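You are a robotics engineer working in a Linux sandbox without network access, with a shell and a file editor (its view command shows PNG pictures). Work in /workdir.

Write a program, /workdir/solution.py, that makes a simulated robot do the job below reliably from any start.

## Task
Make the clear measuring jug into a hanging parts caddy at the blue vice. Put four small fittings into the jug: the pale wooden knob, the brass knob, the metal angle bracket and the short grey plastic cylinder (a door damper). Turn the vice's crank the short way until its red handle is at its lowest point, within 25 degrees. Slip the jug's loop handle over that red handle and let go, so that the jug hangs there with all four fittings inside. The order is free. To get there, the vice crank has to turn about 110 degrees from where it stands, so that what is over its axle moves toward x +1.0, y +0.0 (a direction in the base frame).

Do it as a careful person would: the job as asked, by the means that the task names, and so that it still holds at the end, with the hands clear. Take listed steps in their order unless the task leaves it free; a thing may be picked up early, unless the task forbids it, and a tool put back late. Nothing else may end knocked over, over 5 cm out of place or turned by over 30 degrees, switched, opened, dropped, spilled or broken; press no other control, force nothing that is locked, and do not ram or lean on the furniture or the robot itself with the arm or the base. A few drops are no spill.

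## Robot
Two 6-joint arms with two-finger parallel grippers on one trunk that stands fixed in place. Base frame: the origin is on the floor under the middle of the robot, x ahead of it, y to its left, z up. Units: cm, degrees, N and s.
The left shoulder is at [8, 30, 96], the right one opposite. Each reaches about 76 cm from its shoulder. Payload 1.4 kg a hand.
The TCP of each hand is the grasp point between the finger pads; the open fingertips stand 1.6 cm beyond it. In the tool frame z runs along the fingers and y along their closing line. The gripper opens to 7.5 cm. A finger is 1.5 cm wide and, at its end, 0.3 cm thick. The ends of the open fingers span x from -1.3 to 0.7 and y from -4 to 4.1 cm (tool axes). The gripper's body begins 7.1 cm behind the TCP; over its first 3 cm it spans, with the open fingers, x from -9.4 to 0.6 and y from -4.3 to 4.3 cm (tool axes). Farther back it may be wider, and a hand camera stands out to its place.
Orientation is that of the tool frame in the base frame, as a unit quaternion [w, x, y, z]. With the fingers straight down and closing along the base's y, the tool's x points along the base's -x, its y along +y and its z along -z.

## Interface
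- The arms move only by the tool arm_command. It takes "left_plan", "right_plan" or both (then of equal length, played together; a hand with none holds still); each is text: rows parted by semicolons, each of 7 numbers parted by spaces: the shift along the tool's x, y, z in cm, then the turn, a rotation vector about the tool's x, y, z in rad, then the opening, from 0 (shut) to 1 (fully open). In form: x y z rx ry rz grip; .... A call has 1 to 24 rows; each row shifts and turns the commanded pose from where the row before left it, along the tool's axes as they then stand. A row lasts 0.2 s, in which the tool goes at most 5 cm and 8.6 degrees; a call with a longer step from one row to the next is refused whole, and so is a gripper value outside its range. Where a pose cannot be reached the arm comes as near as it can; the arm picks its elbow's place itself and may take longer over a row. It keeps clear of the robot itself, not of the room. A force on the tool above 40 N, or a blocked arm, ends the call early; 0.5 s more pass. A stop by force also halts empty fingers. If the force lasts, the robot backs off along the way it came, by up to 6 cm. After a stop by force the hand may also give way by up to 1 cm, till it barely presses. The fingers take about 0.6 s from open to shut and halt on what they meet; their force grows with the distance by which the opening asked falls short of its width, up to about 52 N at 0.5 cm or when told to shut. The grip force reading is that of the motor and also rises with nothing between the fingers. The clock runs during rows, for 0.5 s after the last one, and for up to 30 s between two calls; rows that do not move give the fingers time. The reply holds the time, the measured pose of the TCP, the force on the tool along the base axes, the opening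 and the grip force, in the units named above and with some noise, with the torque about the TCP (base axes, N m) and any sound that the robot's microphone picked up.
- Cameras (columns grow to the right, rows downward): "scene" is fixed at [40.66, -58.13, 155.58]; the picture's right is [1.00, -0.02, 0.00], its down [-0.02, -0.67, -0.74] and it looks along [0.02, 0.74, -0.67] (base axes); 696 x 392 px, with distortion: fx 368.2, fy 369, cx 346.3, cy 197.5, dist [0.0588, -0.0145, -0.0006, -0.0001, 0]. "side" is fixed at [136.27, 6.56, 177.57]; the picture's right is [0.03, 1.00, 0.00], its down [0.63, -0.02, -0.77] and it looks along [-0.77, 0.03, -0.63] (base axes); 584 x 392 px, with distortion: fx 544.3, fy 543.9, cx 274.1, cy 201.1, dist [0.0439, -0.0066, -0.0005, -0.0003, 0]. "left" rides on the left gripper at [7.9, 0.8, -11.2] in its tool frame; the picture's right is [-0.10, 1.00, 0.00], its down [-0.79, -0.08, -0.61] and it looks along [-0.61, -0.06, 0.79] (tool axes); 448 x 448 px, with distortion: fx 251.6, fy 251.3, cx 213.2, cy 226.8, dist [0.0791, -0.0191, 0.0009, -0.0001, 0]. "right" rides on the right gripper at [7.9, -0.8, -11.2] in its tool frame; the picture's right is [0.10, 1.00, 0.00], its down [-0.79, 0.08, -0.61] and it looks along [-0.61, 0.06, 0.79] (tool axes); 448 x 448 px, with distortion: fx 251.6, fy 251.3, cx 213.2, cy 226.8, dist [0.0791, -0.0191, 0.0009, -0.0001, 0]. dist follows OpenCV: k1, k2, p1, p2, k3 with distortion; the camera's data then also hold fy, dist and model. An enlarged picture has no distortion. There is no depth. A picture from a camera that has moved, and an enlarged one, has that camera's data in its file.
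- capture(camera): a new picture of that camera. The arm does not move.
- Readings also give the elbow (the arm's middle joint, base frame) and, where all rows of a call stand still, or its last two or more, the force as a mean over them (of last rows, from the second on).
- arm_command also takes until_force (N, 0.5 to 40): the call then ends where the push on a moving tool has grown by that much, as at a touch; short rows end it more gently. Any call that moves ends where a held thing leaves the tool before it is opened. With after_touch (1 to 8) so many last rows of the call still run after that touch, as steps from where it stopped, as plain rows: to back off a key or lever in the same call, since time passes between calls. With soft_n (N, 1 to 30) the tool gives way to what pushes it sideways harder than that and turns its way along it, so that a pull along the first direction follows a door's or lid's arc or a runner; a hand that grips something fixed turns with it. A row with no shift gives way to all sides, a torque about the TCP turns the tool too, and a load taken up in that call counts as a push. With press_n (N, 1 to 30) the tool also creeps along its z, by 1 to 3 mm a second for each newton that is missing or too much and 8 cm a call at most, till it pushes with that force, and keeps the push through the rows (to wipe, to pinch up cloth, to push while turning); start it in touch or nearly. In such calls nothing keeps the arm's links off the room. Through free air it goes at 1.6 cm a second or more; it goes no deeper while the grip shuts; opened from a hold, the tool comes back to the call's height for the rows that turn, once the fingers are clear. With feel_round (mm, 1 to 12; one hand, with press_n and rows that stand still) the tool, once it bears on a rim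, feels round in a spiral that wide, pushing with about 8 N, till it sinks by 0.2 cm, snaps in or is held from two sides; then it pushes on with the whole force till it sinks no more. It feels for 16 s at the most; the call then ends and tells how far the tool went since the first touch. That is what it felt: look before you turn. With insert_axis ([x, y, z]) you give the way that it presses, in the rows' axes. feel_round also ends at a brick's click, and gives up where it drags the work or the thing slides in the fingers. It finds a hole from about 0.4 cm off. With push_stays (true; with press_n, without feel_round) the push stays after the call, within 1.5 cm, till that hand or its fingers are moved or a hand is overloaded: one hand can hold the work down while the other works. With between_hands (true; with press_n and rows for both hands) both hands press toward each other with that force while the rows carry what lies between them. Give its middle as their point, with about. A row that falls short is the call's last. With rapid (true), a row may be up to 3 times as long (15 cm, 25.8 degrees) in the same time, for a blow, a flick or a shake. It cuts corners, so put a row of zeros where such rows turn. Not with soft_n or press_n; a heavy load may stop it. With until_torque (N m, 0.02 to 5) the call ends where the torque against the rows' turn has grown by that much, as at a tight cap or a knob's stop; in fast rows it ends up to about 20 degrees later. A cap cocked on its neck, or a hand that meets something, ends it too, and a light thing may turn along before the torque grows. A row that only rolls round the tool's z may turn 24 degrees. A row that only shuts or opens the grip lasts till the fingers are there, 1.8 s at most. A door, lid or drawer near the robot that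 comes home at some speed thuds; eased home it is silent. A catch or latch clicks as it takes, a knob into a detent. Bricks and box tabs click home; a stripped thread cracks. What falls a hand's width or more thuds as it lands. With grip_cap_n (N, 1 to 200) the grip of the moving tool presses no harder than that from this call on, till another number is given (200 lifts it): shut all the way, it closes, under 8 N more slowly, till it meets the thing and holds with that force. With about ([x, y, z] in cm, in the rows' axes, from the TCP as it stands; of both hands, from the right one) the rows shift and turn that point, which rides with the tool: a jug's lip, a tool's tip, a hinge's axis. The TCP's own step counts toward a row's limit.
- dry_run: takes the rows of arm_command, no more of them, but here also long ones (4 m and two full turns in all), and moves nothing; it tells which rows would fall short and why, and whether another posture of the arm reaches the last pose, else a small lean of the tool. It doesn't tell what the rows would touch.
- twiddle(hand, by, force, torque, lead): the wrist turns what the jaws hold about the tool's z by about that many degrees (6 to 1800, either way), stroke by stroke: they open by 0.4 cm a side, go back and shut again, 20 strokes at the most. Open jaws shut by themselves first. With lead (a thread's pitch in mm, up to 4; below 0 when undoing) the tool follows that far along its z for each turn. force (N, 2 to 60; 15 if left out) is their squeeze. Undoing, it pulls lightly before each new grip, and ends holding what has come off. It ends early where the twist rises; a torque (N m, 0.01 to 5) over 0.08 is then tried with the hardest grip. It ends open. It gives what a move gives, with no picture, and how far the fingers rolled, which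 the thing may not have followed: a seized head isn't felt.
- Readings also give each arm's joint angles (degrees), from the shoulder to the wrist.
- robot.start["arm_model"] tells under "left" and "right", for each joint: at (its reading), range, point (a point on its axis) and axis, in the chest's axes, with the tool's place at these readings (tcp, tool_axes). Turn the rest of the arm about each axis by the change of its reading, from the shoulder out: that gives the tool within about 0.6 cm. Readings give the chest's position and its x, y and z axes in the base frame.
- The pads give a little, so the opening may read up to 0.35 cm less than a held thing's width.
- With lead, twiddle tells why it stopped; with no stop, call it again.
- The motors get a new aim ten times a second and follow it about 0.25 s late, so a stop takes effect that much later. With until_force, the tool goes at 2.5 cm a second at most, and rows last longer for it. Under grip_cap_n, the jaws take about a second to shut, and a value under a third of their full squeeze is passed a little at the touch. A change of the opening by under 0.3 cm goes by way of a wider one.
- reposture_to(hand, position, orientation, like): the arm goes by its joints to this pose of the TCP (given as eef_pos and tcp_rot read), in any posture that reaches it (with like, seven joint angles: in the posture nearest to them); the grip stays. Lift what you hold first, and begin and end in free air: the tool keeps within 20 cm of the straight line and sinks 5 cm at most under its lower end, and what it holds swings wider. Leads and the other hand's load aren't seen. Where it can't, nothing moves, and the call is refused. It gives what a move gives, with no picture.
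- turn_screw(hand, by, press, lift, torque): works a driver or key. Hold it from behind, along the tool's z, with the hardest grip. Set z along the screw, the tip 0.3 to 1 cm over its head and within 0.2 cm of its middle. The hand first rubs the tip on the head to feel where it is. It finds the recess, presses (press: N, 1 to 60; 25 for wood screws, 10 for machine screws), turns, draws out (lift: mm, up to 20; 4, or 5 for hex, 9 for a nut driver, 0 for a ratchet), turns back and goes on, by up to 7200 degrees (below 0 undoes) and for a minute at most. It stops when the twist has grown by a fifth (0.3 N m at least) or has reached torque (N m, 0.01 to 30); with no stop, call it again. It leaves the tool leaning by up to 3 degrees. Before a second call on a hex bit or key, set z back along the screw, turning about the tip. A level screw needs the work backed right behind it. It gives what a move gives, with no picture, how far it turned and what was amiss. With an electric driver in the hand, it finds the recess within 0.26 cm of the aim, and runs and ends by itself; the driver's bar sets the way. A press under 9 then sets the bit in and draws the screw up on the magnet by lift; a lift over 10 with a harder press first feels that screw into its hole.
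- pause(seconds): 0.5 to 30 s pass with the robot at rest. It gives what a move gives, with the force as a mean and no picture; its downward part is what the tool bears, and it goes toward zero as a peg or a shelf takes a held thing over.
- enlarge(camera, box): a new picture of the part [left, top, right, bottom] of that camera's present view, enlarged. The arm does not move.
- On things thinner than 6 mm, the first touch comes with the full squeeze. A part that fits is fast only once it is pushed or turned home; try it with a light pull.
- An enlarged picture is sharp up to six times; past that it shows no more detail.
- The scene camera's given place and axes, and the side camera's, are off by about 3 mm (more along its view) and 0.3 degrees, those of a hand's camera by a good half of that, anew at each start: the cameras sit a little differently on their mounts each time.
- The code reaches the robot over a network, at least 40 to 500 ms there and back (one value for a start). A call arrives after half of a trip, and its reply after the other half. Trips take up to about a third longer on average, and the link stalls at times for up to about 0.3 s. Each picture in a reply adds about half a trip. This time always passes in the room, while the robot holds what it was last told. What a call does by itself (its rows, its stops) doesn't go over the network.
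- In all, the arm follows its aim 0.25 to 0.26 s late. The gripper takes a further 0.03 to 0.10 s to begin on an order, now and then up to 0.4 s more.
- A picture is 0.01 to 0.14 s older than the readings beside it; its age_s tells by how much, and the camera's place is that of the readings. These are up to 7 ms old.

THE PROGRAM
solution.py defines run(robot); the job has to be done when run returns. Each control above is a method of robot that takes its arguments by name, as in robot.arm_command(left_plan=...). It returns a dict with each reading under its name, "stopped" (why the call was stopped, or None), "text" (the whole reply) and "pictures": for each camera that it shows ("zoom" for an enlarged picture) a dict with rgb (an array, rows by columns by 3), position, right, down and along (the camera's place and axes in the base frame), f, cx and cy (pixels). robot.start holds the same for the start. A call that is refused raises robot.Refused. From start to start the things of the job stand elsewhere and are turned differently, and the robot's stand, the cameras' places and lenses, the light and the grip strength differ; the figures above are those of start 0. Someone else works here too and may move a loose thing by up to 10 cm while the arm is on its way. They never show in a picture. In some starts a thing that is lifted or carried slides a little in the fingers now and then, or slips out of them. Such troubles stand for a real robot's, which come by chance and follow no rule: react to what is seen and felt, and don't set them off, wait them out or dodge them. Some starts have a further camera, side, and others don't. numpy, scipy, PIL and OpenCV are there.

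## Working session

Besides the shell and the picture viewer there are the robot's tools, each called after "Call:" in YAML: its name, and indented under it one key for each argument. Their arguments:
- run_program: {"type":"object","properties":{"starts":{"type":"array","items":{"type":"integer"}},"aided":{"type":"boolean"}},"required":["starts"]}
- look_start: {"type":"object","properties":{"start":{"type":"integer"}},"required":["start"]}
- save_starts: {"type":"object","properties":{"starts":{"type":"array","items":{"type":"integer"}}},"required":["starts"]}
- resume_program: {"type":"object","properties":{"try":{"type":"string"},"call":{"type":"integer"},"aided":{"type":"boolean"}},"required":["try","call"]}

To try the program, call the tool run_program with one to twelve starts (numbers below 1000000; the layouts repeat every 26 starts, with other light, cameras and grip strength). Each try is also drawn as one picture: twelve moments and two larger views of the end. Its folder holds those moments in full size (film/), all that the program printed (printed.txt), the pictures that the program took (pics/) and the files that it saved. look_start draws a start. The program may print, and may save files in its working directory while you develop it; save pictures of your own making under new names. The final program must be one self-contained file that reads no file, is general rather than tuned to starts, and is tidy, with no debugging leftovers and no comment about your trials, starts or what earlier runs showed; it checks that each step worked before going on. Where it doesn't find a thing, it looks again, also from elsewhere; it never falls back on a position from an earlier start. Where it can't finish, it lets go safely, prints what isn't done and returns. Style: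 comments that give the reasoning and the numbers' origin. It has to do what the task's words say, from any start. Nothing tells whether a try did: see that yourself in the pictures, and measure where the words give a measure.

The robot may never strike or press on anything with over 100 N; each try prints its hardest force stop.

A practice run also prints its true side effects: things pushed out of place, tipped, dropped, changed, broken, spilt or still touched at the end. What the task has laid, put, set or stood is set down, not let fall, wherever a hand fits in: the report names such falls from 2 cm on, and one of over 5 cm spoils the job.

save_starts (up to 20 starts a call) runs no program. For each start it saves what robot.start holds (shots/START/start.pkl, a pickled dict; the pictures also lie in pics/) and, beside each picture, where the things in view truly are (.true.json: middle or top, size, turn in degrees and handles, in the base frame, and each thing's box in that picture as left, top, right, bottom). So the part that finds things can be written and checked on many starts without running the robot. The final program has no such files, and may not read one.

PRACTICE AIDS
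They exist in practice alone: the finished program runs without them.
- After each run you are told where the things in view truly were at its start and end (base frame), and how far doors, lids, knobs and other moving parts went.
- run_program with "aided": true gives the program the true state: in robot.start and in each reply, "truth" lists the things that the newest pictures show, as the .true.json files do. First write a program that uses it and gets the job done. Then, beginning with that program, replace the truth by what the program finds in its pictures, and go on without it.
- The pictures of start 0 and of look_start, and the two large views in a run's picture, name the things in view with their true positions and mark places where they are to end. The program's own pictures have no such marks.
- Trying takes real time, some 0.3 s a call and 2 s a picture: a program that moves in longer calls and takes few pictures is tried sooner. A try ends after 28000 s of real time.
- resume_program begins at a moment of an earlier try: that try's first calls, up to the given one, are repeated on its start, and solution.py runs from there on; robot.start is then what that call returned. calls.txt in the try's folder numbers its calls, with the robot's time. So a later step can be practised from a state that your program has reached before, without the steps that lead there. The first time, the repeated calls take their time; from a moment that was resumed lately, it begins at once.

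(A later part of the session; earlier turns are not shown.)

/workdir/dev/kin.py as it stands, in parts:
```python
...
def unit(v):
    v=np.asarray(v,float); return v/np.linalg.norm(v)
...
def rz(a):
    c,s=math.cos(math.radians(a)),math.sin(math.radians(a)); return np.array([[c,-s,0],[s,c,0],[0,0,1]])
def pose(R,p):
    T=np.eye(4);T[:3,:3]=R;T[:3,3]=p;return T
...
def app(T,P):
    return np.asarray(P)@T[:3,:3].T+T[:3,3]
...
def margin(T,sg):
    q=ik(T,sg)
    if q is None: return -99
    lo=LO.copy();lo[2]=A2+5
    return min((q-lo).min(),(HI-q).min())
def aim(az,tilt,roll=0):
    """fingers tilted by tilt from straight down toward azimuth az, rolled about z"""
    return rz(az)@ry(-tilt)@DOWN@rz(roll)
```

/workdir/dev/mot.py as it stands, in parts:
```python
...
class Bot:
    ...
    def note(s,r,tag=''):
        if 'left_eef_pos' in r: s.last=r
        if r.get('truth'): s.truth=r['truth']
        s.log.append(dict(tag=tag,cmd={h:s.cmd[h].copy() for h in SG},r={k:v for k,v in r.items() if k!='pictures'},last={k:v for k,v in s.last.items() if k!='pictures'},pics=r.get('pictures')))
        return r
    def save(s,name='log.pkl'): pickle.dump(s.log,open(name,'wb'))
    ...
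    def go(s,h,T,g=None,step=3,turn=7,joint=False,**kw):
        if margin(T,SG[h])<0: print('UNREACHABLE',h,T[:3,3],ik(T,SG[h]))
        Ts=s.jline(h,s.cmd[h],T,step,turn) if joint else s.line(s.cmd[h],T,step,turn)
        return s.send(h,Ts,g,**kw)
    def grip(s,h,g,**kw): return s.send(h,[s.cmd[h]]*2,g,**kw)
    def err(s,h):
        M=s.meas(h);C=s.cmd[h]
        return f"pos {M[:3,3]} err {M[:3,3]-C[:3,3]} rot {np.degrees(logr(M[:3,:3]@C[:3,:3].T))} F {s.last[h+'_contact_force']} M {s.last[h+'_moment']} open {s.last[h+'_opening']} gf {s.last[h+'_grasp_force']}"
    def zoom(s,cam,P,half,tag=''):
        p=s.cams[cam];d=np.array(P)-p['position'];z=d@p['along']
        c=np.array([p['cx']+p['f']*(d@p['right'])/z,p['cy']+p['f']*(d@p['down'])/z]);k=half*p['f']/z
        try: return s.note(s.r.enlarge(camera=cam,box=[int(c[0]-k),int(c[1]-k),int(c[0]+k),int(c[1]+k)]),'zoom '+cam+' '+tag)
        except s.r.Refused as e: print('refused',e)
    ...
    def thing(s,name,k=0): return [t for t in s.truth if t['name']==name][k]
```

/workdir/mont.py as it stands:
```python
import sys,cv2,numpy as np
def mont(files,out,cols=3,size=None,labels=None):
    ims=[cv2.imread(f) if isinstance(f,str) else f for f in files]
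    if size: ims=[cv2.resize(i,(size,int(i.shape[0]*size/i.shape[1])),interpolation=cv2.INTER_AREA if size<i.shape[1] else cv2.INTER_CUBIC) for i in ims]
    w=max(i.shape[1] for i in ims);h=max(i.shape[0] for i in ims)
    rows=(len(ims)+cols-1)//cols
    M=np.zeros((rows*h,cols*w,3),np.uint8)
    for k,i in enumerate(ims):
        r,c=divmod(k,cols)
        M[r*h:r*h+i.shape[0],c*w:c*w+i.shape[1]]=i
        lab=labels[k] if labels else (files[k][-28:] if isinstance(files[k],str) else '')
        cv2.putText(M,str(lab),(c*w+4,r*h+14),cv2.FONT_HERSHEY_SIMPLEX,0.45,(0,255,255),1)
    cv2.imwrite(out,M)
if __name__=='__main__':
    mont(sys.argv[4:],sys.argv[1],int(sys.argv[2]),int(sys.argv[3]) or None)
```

View /workdir/v/a.png

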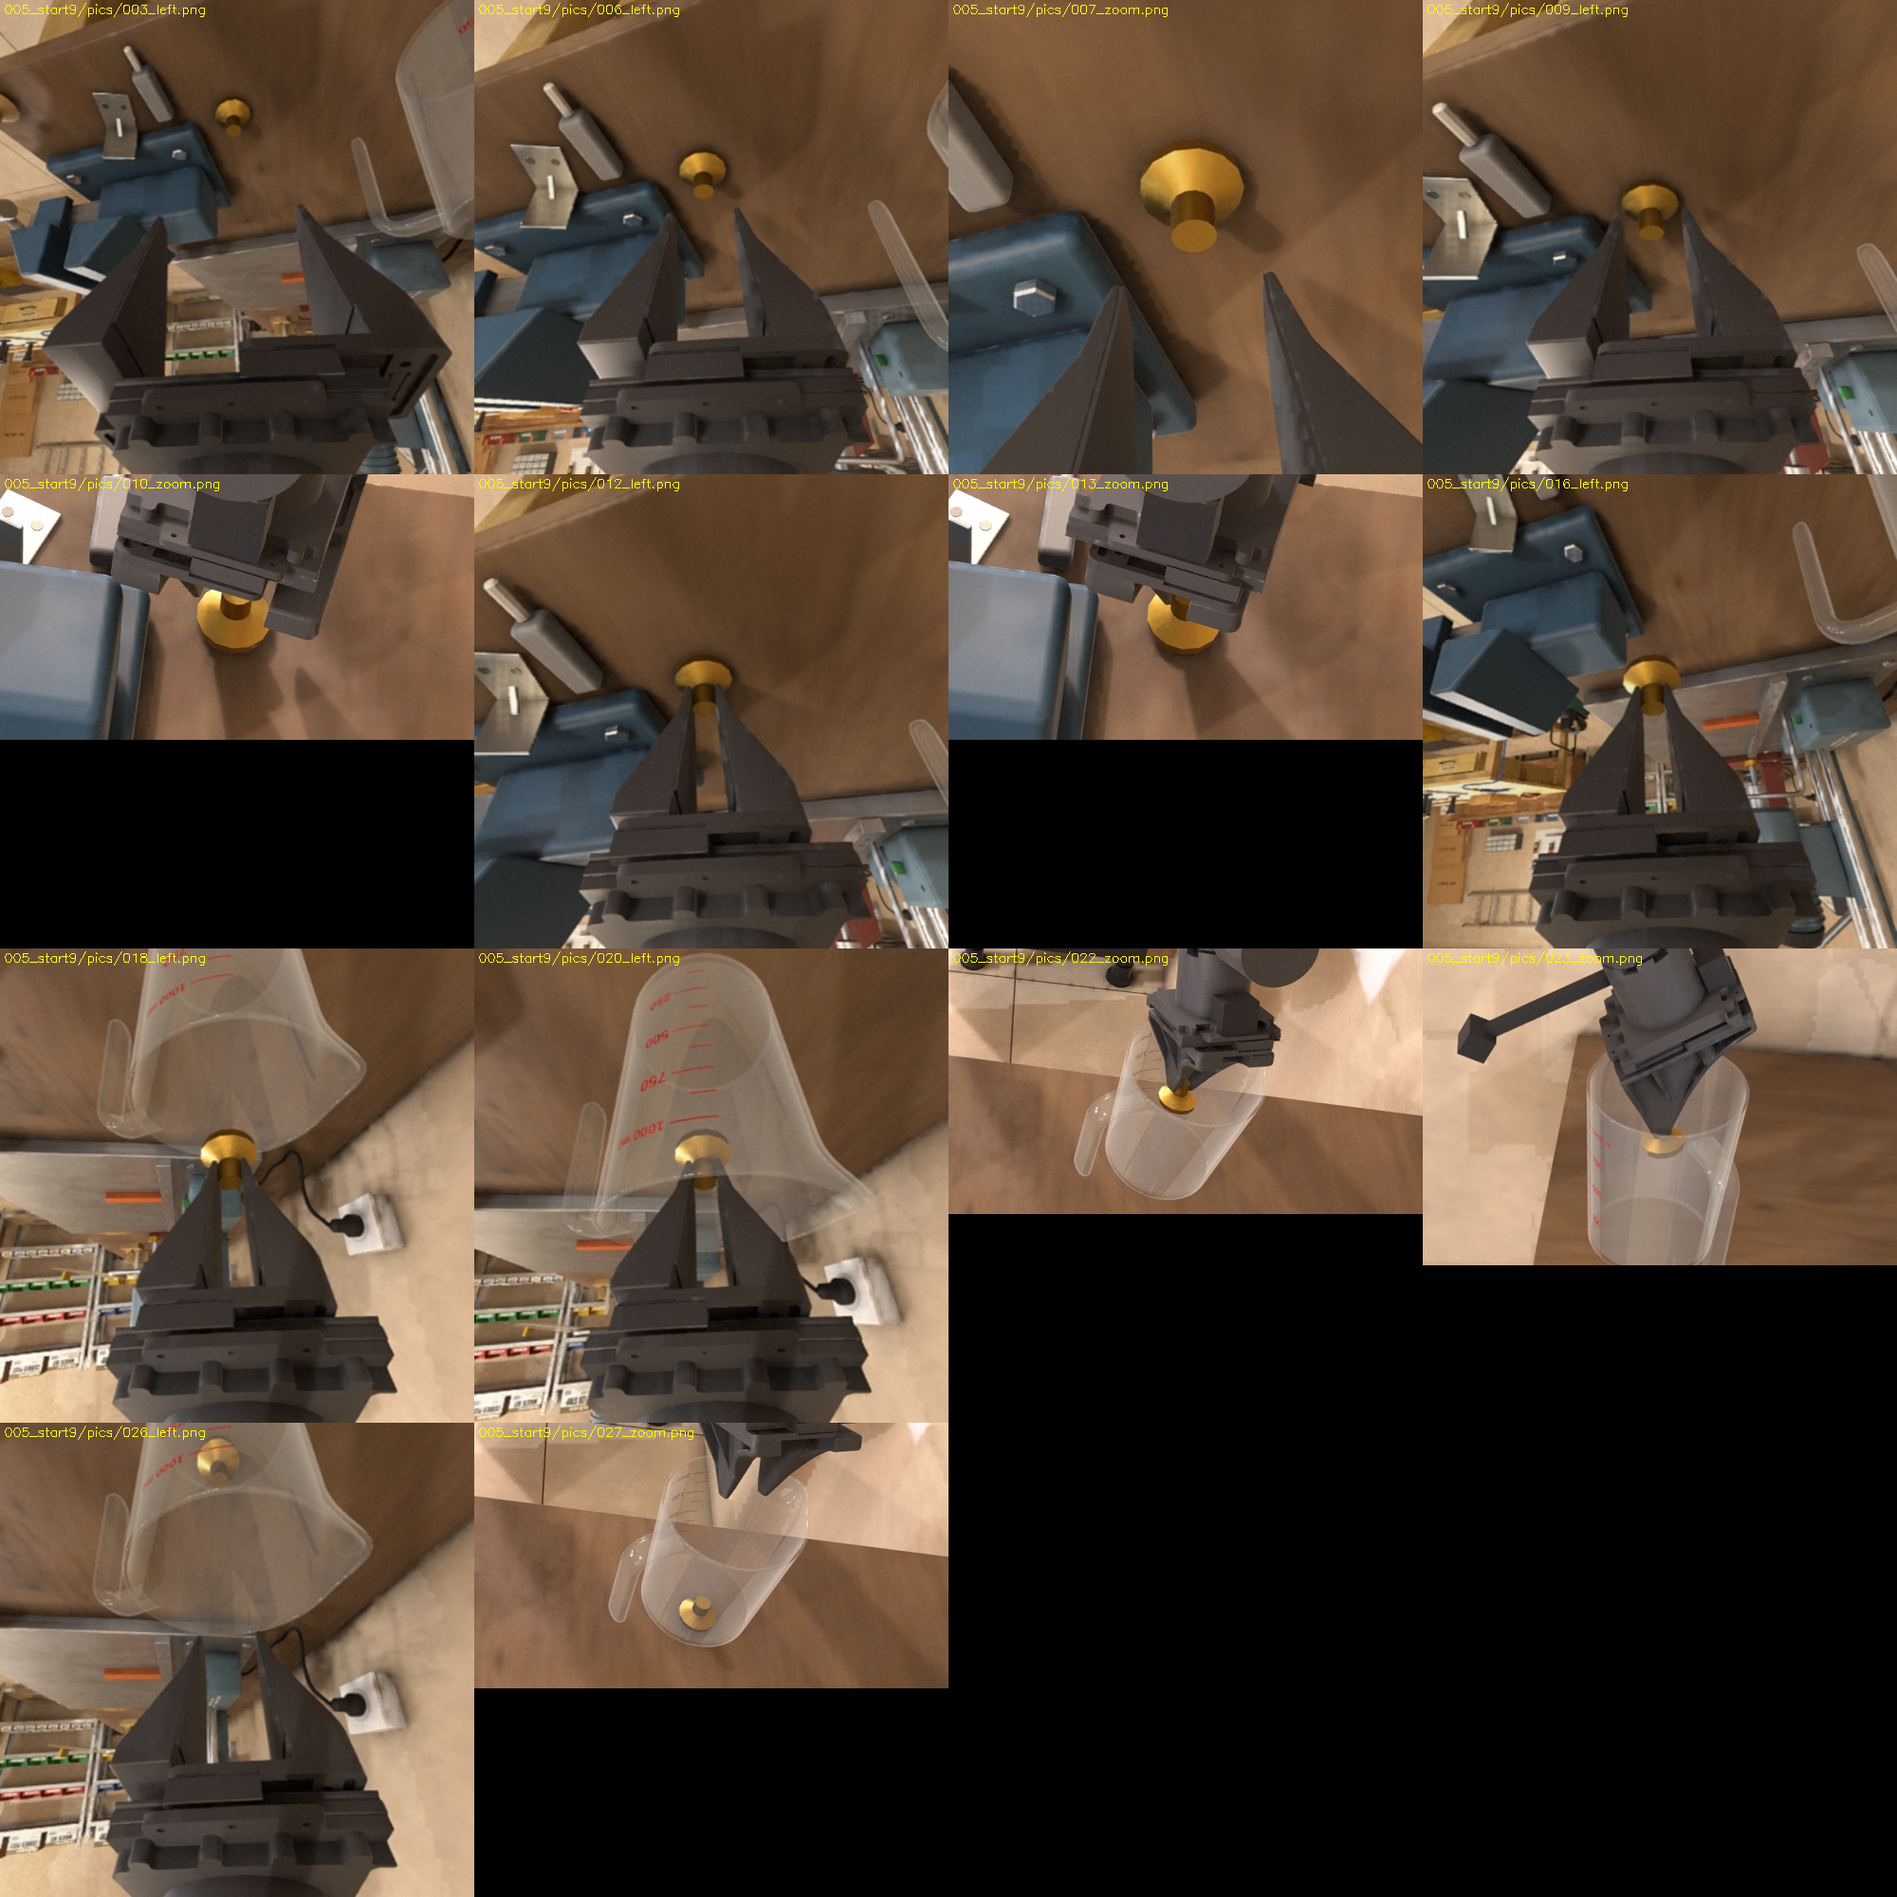

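```bash
cd /workdir; cat > dev/e1.py <<'E'
def run(robot):
    b=Bot(robot);h='left'
    c=b.thing('vice crank');V=pose(rz(math.degrees(math.atan2(c['axis'][1],c['axis'][0]))-90),[*c['pivot'][:2],86])
    things=list(b.truth);b.log.append(dict(tag='start',things=things,V=V))
    j=b.thing('measuring jug');J=np.array(j['centre'])-1.5*rz(j['yaw'])[:,0]
    T=b.cmd[h].copy();T[:3,3]-=T[:3,0]*-3;T[2,3]=97;b.go(h,T)
    b.go(h,pose(aim(0,35),[30,32,106]),joint=True)
    for cam in ('scene','side'):
        b.zoom(cam,app(V,[0,8,6]),13,'vice');b.zoom(cam,J,11,'jug');b.zoom(cam,app(V,[-9,19,1]),13,'bits')
    rng=np.random.default_rng(int(J[0]*100))
    n=0
    while n<14:
        P=app(V,[rng.uniform(-24,-10),rng.uniform(-8,30),rng.uniform(17,22)])
        az=math.degrees(math.atan2(P[1]-30,P[0]-6))+rng.uniform(-35,35)
        T=pose(aim(az,rng.uniform(10,45),rng.uniform(-50,50)),P)
        if margin(T,1)<5: continue
        cam=app(T,[7.9,.8,-11.2]);d=T[:3,:3].T@unit(app(V,[-3,10,4])-cam)
        if d@unit([-.2,0,1])<.88: continue
        b.go(h,T,joint=True);b.grip(h,1);print(b.err(h));b.note(robot.enlarge(camera=h,box=[0,0,448,448]),'tour');n+=1
    b.save()
E
cat dev/kin.py dev/mot.py dev/e1.py > solution.py
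```

```text
(no output)
```

Call:
run_program:
  starts: [4,16,7,10]
  aided: true

```text
start 4: the program ran to its end; ended at 64 s after 50 calls; force stops 0; side effects: none; picture: runs/006_start4/film.png
truly, at the start (base frame, cm): door knob middle [41.8, 39.7, 87.3], turned -34.0 degrees; measuring jug middle [44.8, 71.2, 93.2], turned 22.0 degrees; angle bracket middle [39.0, 55.5, 88.0], turned -4.0 degrees; door damper middle [38.4, 47.4, 86.7], turned -112.0 degrees; door knob middle [48.5, 58.3, 87.3], turned 76.0 degrees; vice crank middle [52.4, 24.9, 91.7], turned to 70.0 degrees (shut -900.0, open 1350.0); vice jaw middle [51.0, 33.9, 95.4], slid to 0.16 (shut -2.0, open 3.0)
truly, at the end (base frame, cm): door knob middle [41.8, 39.7, 87.3], turned -34.0 degrees; measuring jug middle [44.8, 71.2, 93.2], turned 22.0 degrees; angle bracket middle [39.0, 55.5, 88.0], turned -4.0 degrees; door damper middle [38.4, 47.4, 86.7], turned -112.0 degrees; door knob middle [48.5, 58.3, 87.3], turned 76.0 degrees; vice crank middle [52.4, 24.9, 91.7], turned to 70.0 degrees (shut -900.0, open 1350.0); vice jaw middle [51.0, 33.9, 95.4], slid to 0.16 (shut -2.0, open 3.0)
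truly, parts that move: vice crank turns from -900 (shut) to 1350 (open) degrees: 70 at the start, 70 to 70 on the way, 70 at the end; vice jaw slides from -20 (shut) to 30 (open) mm: 1.6 at the start, 1.6 to 1.6 on the way, 1.6 at the end
pos [ 38.17  28.68 106.05] err [-0.21  0.05 -0.07] rot [ 0.47 -0.19 -0.1 ] F [-2.3, -0.4, -2.4] M [0.04, -0.04, -0.03] open 7.51 gf 0.2
pos [ 33.16  34.93 105.93] err [-0.04 -0.08 -0.11] rot [-0.46  0.31 -0.09] F [0.9, -1.1, 1.8] M [-0.06, 0.02, -0.01] open 7.51 gf 0.1
pos [ 30.19  41.15 105.38] err [-0.07  0.13  0.07] rot [0.09 0.11 0.05] F [1.6, 0.5, 1.8] M [0.0, 0.02, 0.04] open 7.51 gf 0.0
pos [ 29.29  24.7  107.04] err [ 0.06 -0.17 -0.05] rot [-0.22 -0.   -0.24] F [-1.9, 0.7, -2.6] M [-0.04, -0.01, -0.05] open 7.51 gf 0.2
pos [ 38.03  30.95 105.78] err [-0.36  0.16 -0.33] rot [0.26 0.28 0.26] F [-3.0, -0.4, -2.1] M [0.04, 0.05, 0.05] open 7.51 gf 0.0
pos [ 34.95  32.7  107.09] err [ 0.03 -0.05 -0.42] rot [-0.3  -0.05 -0.56] F [0.9, -0.8, -1.9] M [0.0, -0.03, -0.02] open 7.51 gf 0.1
pos [ 38.35  33.81 106.88] err [-0.14 -0.16 -0.13] rot [-0.56  0.28  0.13] F [2.5, 1.0, 1.8] M [-0.06, 0.02, 0.0] open 7.51 gf 0.1
pos [ 40.59  32.78 106.76] err [-0.18 -0.08 -0.05] rot [-0.09 -0.2   0.14] F [-3.1, -0.9, -3.4] M [-0.03, -0.06, 0.02] open 7.51 gf 0.0
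pos [ 34.04  25.46 103.76] err [ 0.02  0.04 -0.05] rot [ 0.07  0.32 -0.41] F [0.8, 0.4, 0.4] M [0.01, 0.02, -0.05] open 7.51 gf 0.0
pos [ 36.62  47.06 103.2 ] err [-0.   -0.07 -0.25] rot [0.01 0.1  0.32] F [-3.0, -1.2, -2.8] M [0.02, -0.04, 0.06] open 7.51 gf 0.0
pos [ 37.11  43.51 106.2 ] err [ 0.05  0.11 -0.52] rot [-0.46  0.54 -0.14] F [0.1, 0.7, -2.8] M [-0.01, -0.06, -0.06] open 7.51 gf 0.1
pos [ 38.31  35.76 104.32] err [-0.13  0.12  0.5 ] rot [ 0.11 -0.52  0.61] F [0.3, 0.2, 0.6] M [0.0, 0.08, 0.06] open 7.51 gf 0.1
pos [ 33.56  37.19 106.41] err [0.42 0.11 0.3 ] rot [ 0.36 -0.44  0.36] F [2.5, 0.1, 2.0] M [0.01, -0.04, 0.06] open 7.51 gf 0.1
pos [ 29.43  31.11 107.26] err [ 0.13  0.1  -0.21] rot [-0.27 -0.07 -0.12] F [-2.2, 1.5, -2.9] M [-0.03, -0.05, -0.03] open 7.51 gf 0.0

start 16: the program ran to its end; ended at 46 s after 50 calls; force stops 0; side effects: none; picture: runs/006_start16/film.png
truly, at the start (base frame, cm): door knob middle [51.4, 9.3, 87.3], turned 119.0 degrees; measuring jug middle [75.3, 25.5, 93.2], turned -56.0 degrees; angle bracket middle [55.6, 14.3, 88.0], turned -73.0 degrees; door damper middle [58.5, 17.6, 86.7], turned 135.0 degrees; door knob middle [61.6, 21.3, 87.3], turned 45.0 degrees; vice crank middle [51.1, -8.8, 91.7], turned to 70.0 degrees (shut -900.0, open 1350.0); vice jaw middle [56.5, -1.5, 95.4], slid to 0.16 (shut -2.0, open 3.0); bar handle middle [73.8, 16.2, 69.5], turned -134.0 degrees
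truly, at the end (base frame, cm): door knob middle [51.4, 9.3, 87.3], turned 119.0 degrees; measuring jug middle [75.3, 25.5, 93.2], turned -56.0 degrees; angle bracket middle [55.6, 14.3, 88.0], turned -73.0 degrees; door damper middle [58.5, 17.6, 86.7], turned 135.0 degrees; door knob middle [61.6, 21.3, 87.3], turned 45.0 degrees; vice crank middle [51.1, -8.8, 91.7], turned to 70.0 degrees (shut -900.0, open 1350.0); vice jaw middle [56.5, -1.5, 95.4], slid to 0.16 (shut -2.0, open 3.0); bar handle middle [73.8, 16.2, 69.5], turned -134.0 degrees
truly, parts that move: vice crank turns from -900 (shut) to 1350 (open) degrees: 70 at the start, 70 to 70 on the way, 70 at the end; vice jaw slides from -20 (shut) to 30 (open) mm: 1.6 at the start, 1.6 to 1.6 on the way, 1.6 at the end
pos [ 43.46  17.01 103.99] err [0.   0.14 0.15] rot [ 0.02 -0.5  -0.04] F [-5.2, 1.7, -3.1] M [0.0, -0.06, -0.03] open 7.5 gf 0.0
pos [ 46.21  17.49 105.48] err [-0.07 -0.08  0.15] rot [-0.12  0.03  0.22] F [-4.3, 1.6, -3.2] M [-0.01, 0.0, 0.04] open 7.5 gf 0.0
pos [ 40.7   16.11 105.08] err [ 0.13  0.03 -0.02] rot [0.3  0.44 0.39] F [3.5, -2.4, 2.1] M [-0.06, 0.04, 0.03] open 7.5 gf 0.1
pos [ 44.35   8.63 106.98] err [-0.24  0.28 -0.08] rot [-0.16  0.69  0.26] F [-2.8, 3.6, -2.7] M [-0.02, 0.05, 0.0] open 7.5 gf 0.0
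pos [ 41.99   1.94 105.98] err [-0.06  0.13  0.29] rot [-0.32 -0.51 -0.31] F [-2.0, 3.3, -1.8] M [-0.07, 0.01, -0.04] open 7.5 gf 0.0
pos [ 43.86  15.64 107.02] err [ 0.05 -0.13 -0.31] rot [0.35 0.73 0.42] F [3.4, -1.4, 2.2] M [-0.02, 0.02, 0.07] open 7.5 gf 0.1
pos [ 40.24   8.19 106.83] err [ 0.14  0.07 -0.29] rot [0.22 0.54 0.51] F [3.3, -1.3, 2.3] M [0.02, 0.03, 0.06] open 7.5 gf 0.0
pos [ 42.19   9.16 106.24] err [-0.13 -0.1   0.17] rot [-0.23 -0.22 -0.46] F [-4.8, 2.3, -2.6] M [-0.08, 0.02, -0.06] open 7.5 gf 0.2
pos [ 39.46   0.8  107.88] err [0.03 0.15 0.15] rot [ 0.06 -0.49 -0.2 ] F [-3.1, 3.4, -3.3] M [-0.02, -0.03, -0.02] open 7.5 gf 0.0
pos [ 49.15  14.05 106.  ] err [ 0.04 -0.08 -0.44] rot [ 0.7   0.54 -0.06] F [4.5, -1.6, 2.7] M [0.09, 0.01, -0.02] open 7.5 gf 0.1
pos [ 42.24  13.51 102.77] err [ 0.22 -0.02 -0.27] rot [0.22 0.14 0.4 ] F [4.3, -1.0, 2.4] M [0.04, -0.01, 0.04] open 7.5 gf 0.1
pos [ 44.27   7.72 103.76] err [-0.07 -0.08 -0.23] rot [ 0.17  0.61 -0.16] F [2.4, -0.7, 1.6] M [0.01, 0.01, -0.02] open 7.5 gf 0.1
pos [ 43.36  11.88 103.74] err [-0.01 -0.1  -0.23] rot [0.46 0.43 0.28] F [2.5, -2.1, 1.5] M [0.04, 0.07, 0.04] open 7.5 gf 0.0
pos [ 51.58  16.26 104.23] err [-0.14 -0.06  0.23] rot [-0.18 -0.38 -0.32] F [-4.7, 2.6, -2.9] M [-0.04, -0.05, -0.04] open 7.5 gf 0.0

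start 7: the program ran to its end; ended at 51 s after 50 calls; force stops 0; side effects: none; picture: runs/006_start7/film.png
truly, at the start (base frame, cm): door knob middle [44.9, 1.0, 87.3], turned 90.0 degrees; measuring jug middle [52.4, 31.7, 93.2], turned -123.0 degrees; angle bracket middle [43.6, 6.7, 88.0], turned -133.0 degrees; door damper middle [45.3, 11.7, 86.7], turned -180.0 degrees; door knob middle [45.6, 17.8, 87.3], turned 7.0 degrees; vice crank middle [57.4, -10.1, 91.7], turned to 70.0 degrees (shut -900.0, open 1350.0); vice jaw middle [56.0, -1.1, 95.4], slid to 0.16 (shut -2.0, open 3.0)
truly, at the end (base frame, cm): door knob middle [44.9, 1.0, 87.3], turned 90.0 degrees; measuring jug middle [52.4, 31.7, 93.2], turned -123.0 degrees; angle bracket middle [43.6, 6.7, 88.0], turned -133.0 degrees; door damper middle [45.3, 11.7, 86.7], turned -180.0 degrees; door knob middle [45.6, 17.8, 87.3], turned 7.0 degrees; vice crank middle [57.4, -10.1, 91.7], turned to 70.0 degrees (shut -900.0, open 1350.0); vice jaw middle [56.0, -1.1, 95.4], slid to 0.16 (shut -2.0, open 3.0)
truly, parts that move: vice crank turns from -900 (shut) to 1350 (open) degrees: 70 at the start, 70 to 70 on the way, 70 at the end; vice jaw slides from -20 (shut) to 30 (open) mm: 1.6 at the start, 1.6 to 1.6 on the way, 1.6 at the end
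refused 401 is not a number from 0 to 392
pos [ 39.09  12.26 107.04] err [-0.18  0.09  0.16] rot [-0.42 -0.18  0.2 ] F [-4.3, 2.2, -3.2] M [-0.06, -0.01, 0.0] open 7.5 gf 0.0
pos [ 32.93  14.92 105.67] err [ 0.12  0.   -0.09] rot [-0.1   0.49 -0.18] F [2.6, -1.7, 2.9] M [-0.01, 0.05, -0.04] open 7.5 gf 0.0
pos [ 32.41  -0.89 104.2 ] err [-0.1   0.51 -0.13] rot [0.6  0.03 0.03] F [-1.8, 3.5, -2.1] M [0.07, 0.02, 0.0] open 7.5 gf 0.1
pos [ 36.12  15.27 103.51] err [ 0.11 -0.11  0.07] rot [ 0.23 -0.08  0.1 ] F [1.5, -1.7, 1.5] M [0.03, -0.01, 0.03] open 7.5 gf 0.0
pos [ 37.2    1.28 103.26] err [-0.02  0.13  0.1 ] rot [-0.48 -0.1   0.05] F [-2.7, 3.5, -2.8] M [-0.05, -0.02, 0.02] open 7.5 gf 0.0
pos [ 34.08   5.85 104.56] err [-0.23 -0.06  0.17] rot [-0.17 -0.11 -0.42] F [-3.7, 2.8, -3.0] M [-0.05, -0.03, -0.03] open 7.5 gf 0.0
pos [ 39.54   9.66 106.33] err [-0.07 -0.1  -0.15] rot [ 0.42  0.28 -0.27] F [0.9, -1.5, 0.5] M [0.0, 0.04, -0.02] open 7.5 gf 0.1
pos [ 42.51  15.   106.32] err [-0.13 -0.05  0.04] rot [0.2  0.04 0.29] F [-0.1, -0.7, 0.3] M [0.05, 0.03, 0.05] open 7.5 gf 0.0
pos [ 43.03   5.33 104.17] err [-0.07  0.04  0.24] rot [-0.42 -0.13 -0.22] F [-3.0, 4.2, -3.3] M [-0.05, 0.01, -0.06] open 7.5 gf 0.1
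pos [ 34.38  -0.55 105.14] err [-0.04 -0.04 -0.31] rot [ 0.05  0.77 -0.01] F [2.6, -3.0, 1.5] M [-0.02, 0.08, 0.01] open 7.5 gf 0.1
pos [ 41.33   1.6  105.91] err [-0.33  0.06  0.09] rot [0.02 0.05 0.05] F [-4.2, 1.8, -2.7] M [-0.02, -0.01, 0.05] open 7.5 gf 0.0
pos [ 42.66  10.03 105.02] err [ 0.12 -0.35 -0.23] rot [ 0.05  0.27 -0.46] F [3.0, -1.3, 0.8] M [-0.03, -0.05, -0.04] open 7.5 gf 0.2
pos [ 38.06   4.4  107.96] err [0.03 0.19 0.09] rot [ 0.25 -0.32  0.42] F [-4.7, 2.3, -2.2] M [0.0, -0.04, 0.04] open 7.5 gf 0.1
pos [ 35.27  21.68 104.75] err [-0.01 -0.15  0.07] rot [-0.4   0.22  0.08] F [1.8, -2.3, 2.1] M [-0.04, 0.06, 0.04] open 7.5 gf 0.1

start 10: the program ran to its end; ended at 54 s after 50 calls; force stops 0; side effects: none; picture: runs/006_start10/film.png
truly, at the start (base frame, cm): door knob middle [46.8, 11.9, 87.3], turned 74.0 degrees; measuring jug middle [58.6, 39.7, 93.2], turned -73.0 degrees; angle bracket middle [50.3, 17.8, 88.0], turned 40.0 degrees; door damper middle [48.9, 22.5, 86.7], turned -180.0 degrees; door knob middle [58.2, 25.9, 87.3], turned -57.0 degrees; vice crank middle [62.4, -5.1, 91.7], turned to 70.0 degrees (shut -900.0, open 1350.0); vice jaw middle [61.0, 3.9, 95.4], slid to 0.16 (shut -2.0, open 3.0)
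truly, at the end (base frame, cm): door knob middle [46.8, 11.9, 87.3], turned 74.0 degrees; measuring jug middle [58.6, 39.7, 93.2], turned -73.0 degrees; angle bracket middle [50.3, 17.8, 88.0], turned 40.0 degrees; door damper middle [48.9, 22.5, 86.7], turned -180.0 degrees; door knob middle [58.2, 25.9, 87.3], turned -57.0 degrees; vice crank middle [62.4, -5.1, 91.7], turned to 70.0 degrees (shut -900.0, open 1350.0); vice jaw middle [61.0, 3.9, 95.4], slid to 0.16 (shut -2.0, open 3.0)
truly, parts that move: vice crank turns from -900 (shut) to 1350 (open) degrees: 70 at the start, 70 to 70 on the way, 70 at the end; vice jaw slides from -20 (shut) to 30 (open) mm: 1.6 at the start, 1.6 to 1.6 on the way, 1.6 at the end
pos [ 38.71   8.05 106.11] err [-0.28  0.27 -0.2 ] rot [ 0.57  0.21 -0.04] F [-2.3, 1.6, -2.1] M [0.02, 0.0, 0.0] open 7.49 gf 0.0
pos [ 39.49  10.25 106.47] err [ 0.09 -0.29 -0.42] rot [ 0.21  0.35 -0.52] F [1.4, -0.4, -0.4] M [-0.04, -0.07, -0.05] open 7.49 gf 0.0
pos [ 39.96  12.84 103.99] err [0.   0.2  0.09] rot [ 0.05 -0.28  0.68] F [-4.2, 2.0, -3.6] M [-0.03, -0.04, 0.05] open 7.49 gf 0.1
pos [ 44.7   15.06 104.84] err [-0.03 -0.34 -0.35] rot [ 0.06  0.67 -0.49] F [3.2, -1.0, 1.8] M [0.05, 0.08, -0.03] open 7.49 gf 0.0
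pos [ 37.62  18.67 104.03] err [ 0.34 -0.13 -0.06] rot [-0.29 -0.13 -0.29] F [3.6, -0.6, 2.4] M [-0.07, -0.01, -0.02] open 7.49 gf 0.0
pos [ 48.41  22.29 106.12] err [-0.1  -0.09  0.17] rot [ 0.01 -0.28 -0.01] F [-5.3, 0.4, -3.5] M [0.05, -0.01, 0.05] open 7.49 gf 0.0
pos [ 50.13  21.36 105.19] err [-0.11  0.03  0.29] rot [-0.35 -0.5  -0.3 ] F [-7.0, 1.9, -4.1] M [-0.01, -0.04, -0.07] open 7.49 gf 0.0
pos [ 48.8   16.2  104.77] err [-0.17 -0.16  0.19] rot [-0.27 -0.21 -0.3 ] F [-5.6, 2.7, -3.1] M [-0.05, -0.03, -0.07] open 7.49 gf 0.1
pos [ 44.59  19.77 104.48] err [ 0.04 -0.09 -0.38] rot [ 0.49  0.64 -0.54] F [4.6, -2.1, 3.1] M [0.06, 0.03, -0.05] open 7.49 gf 0.0
pos [ 41.94  19.57 105.27] err [ 0.05 -0.14 -0.37] rot [0.31 0.78 0.18] F [2.5, -1.0, 1.6] M [0.0, 0.04, 0.06] open 7.49 gf 0.1
pos [ 43.22  13.48 102.96] err [-0.01 -0.01 -0.12] rot [ 0.13  0.21 -0.15] F [2.2, -0.1, 0.3] M [0.0, -0.01, -0.05] open 7.49 gf 0.1
pos [ 50.31  14.99 105.87] err [-0.09 -0.01  0.24] rot [-0.58 -0.18  0.23] F [-4.1, 1.7, -2.3] M [0.0, -0.07, 0.01] open 7.49 gf 0.0
pos [ 44.2   15.24 106.15] err [ 0.07 -0.36 -0.24] rot [-0.11  0.83 -0.48] F [2.6, -1.2, 1.6] M [-0.02, 0.03, -0.08] open 7.49 gf 0.2
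pos [ 49.75  22.46 107.55] err [-0.08 -0.16  0.12] rot [ 0.09 -0.24  0.24] F [-4.9, 0.0, -3.1] M [0.02, -0.04, 0.08] open 7.49 gf 0.1
```

```bash
cd /workdir; ls runs; python3 mont.py v/a.png 3 696 $(for d in runs/00[6-9]*; do ls $d/pics/*zoom.png | sed -n '1p;4p;3p'; done)
```

```text
003_start17
004_start17
005_start9
006_start10
006_start16
006_start4
006_start7
```

View /workdir/v/a.png

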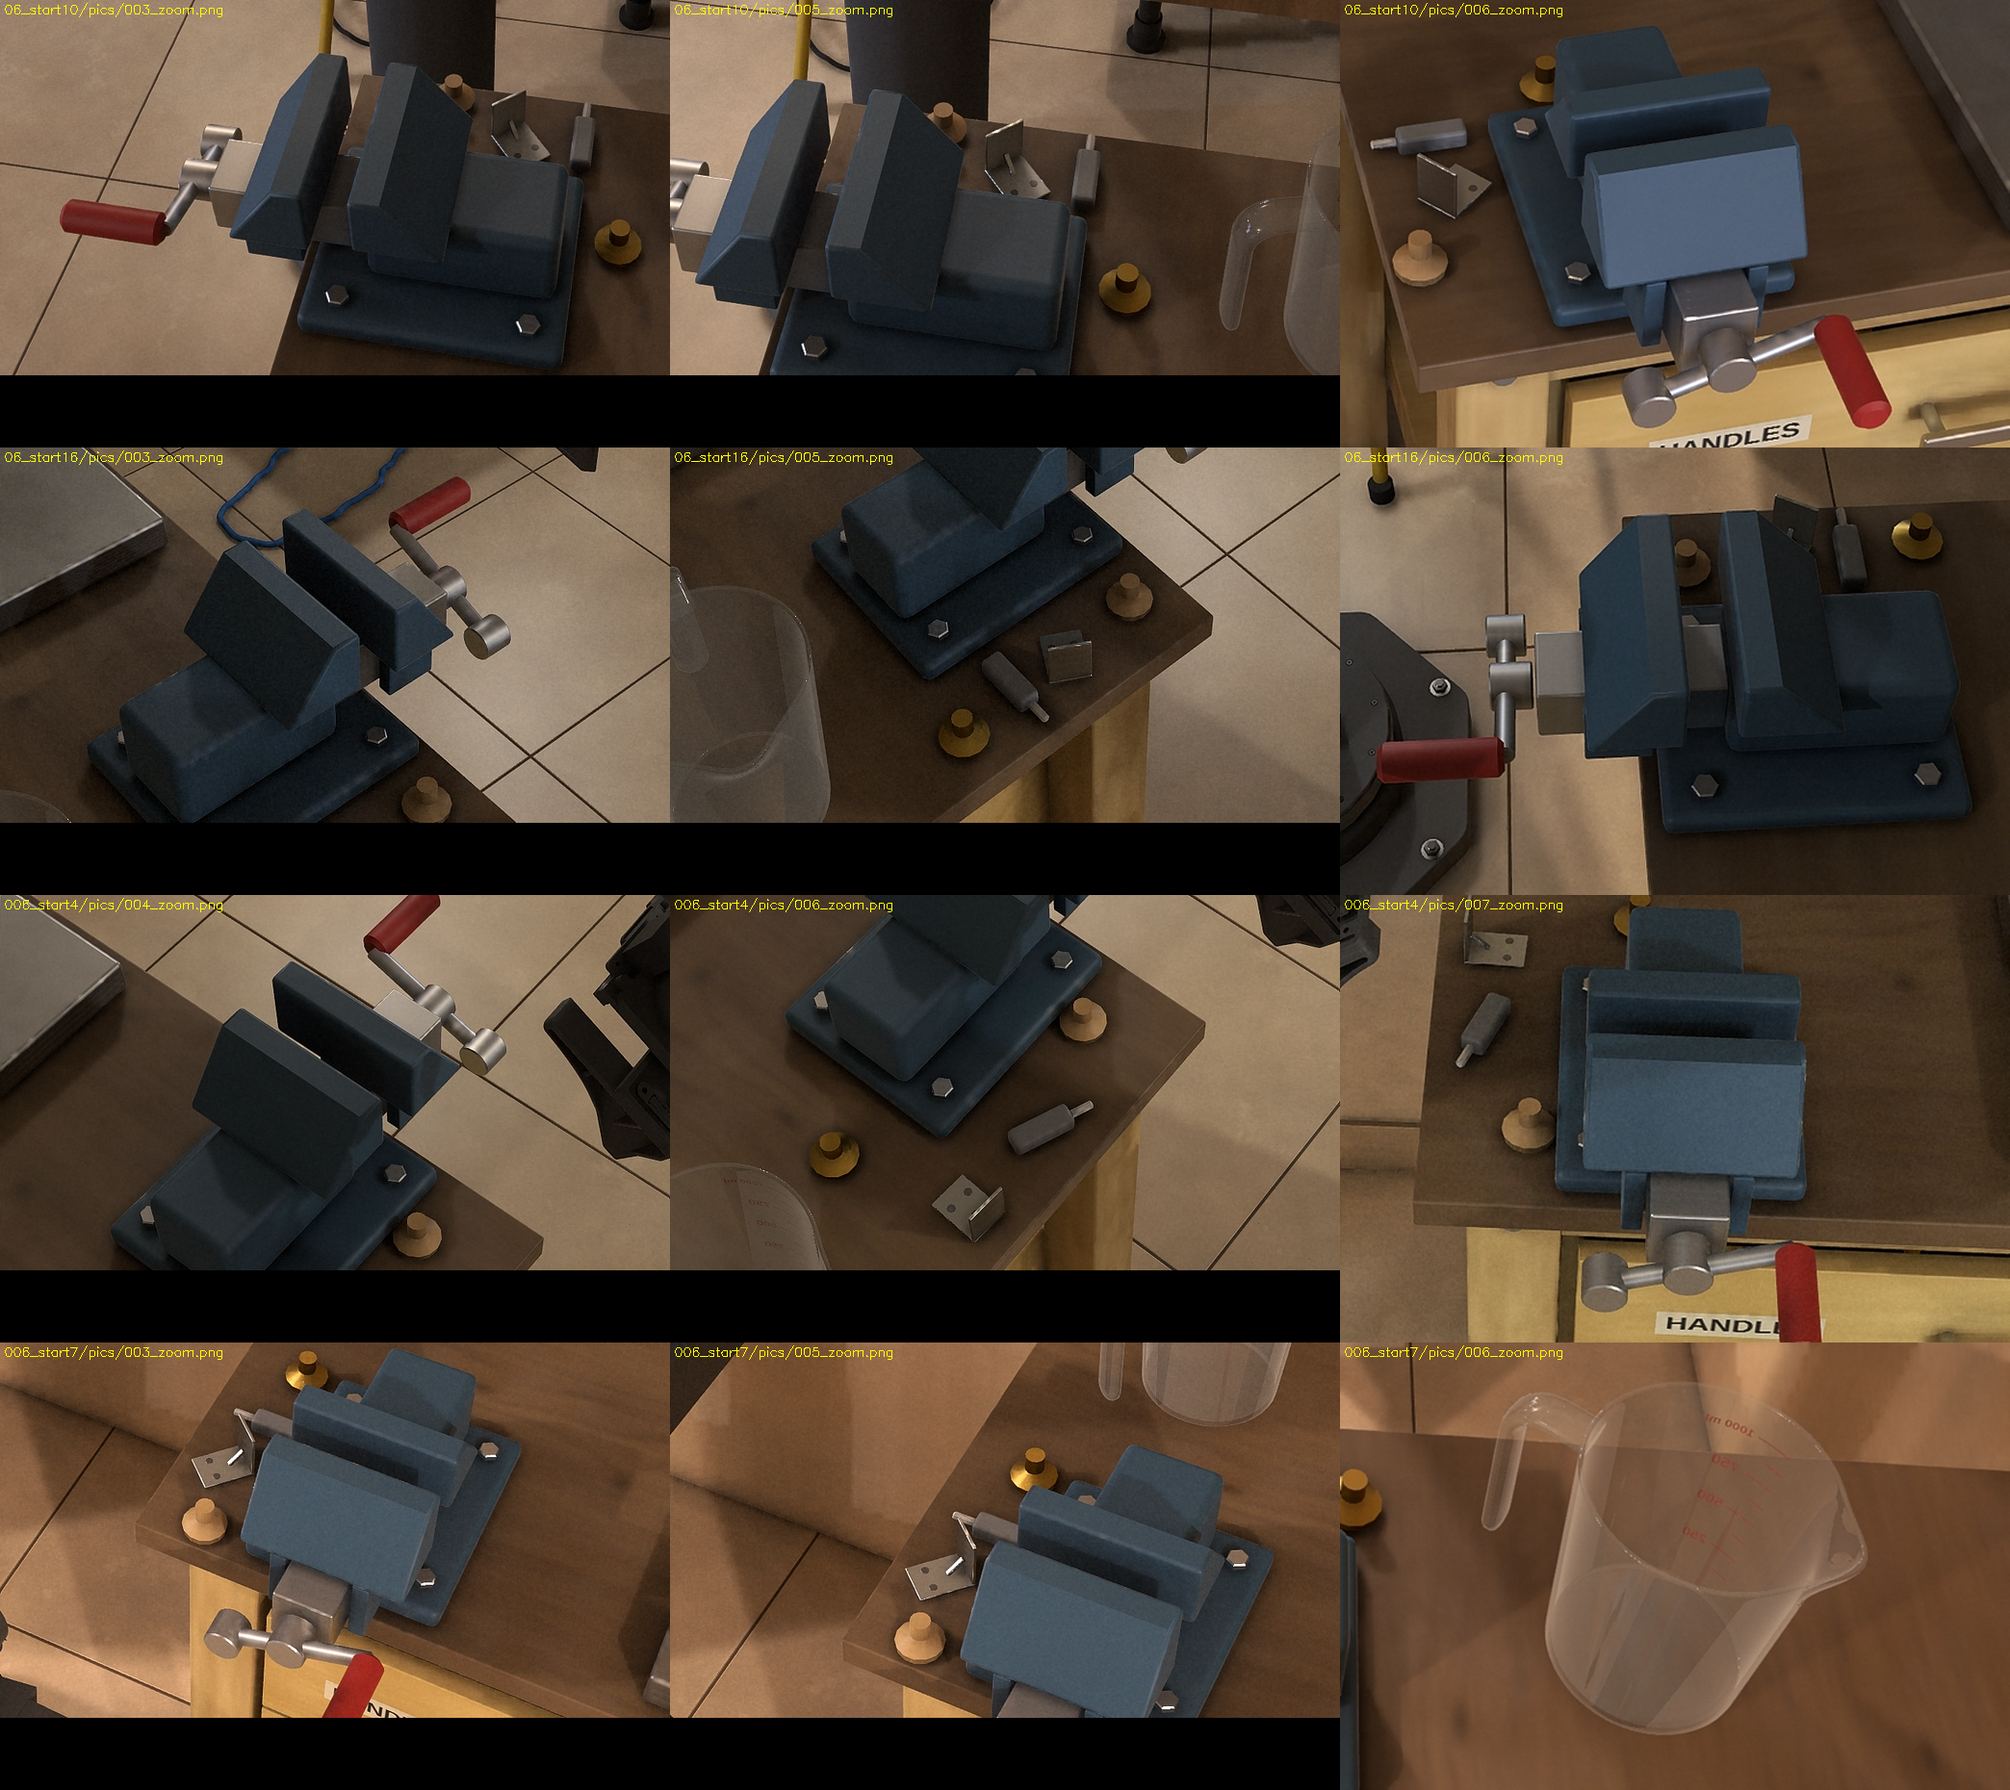

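```bash
cd /workdir; python3 mont.py v/a.png 4 500 $(for d in runs/006*; do ls $d/pics/*zoom.png | tail -14 | sed -n '1p;4p;7p;10p'; done)
```

```text
(no output)
```

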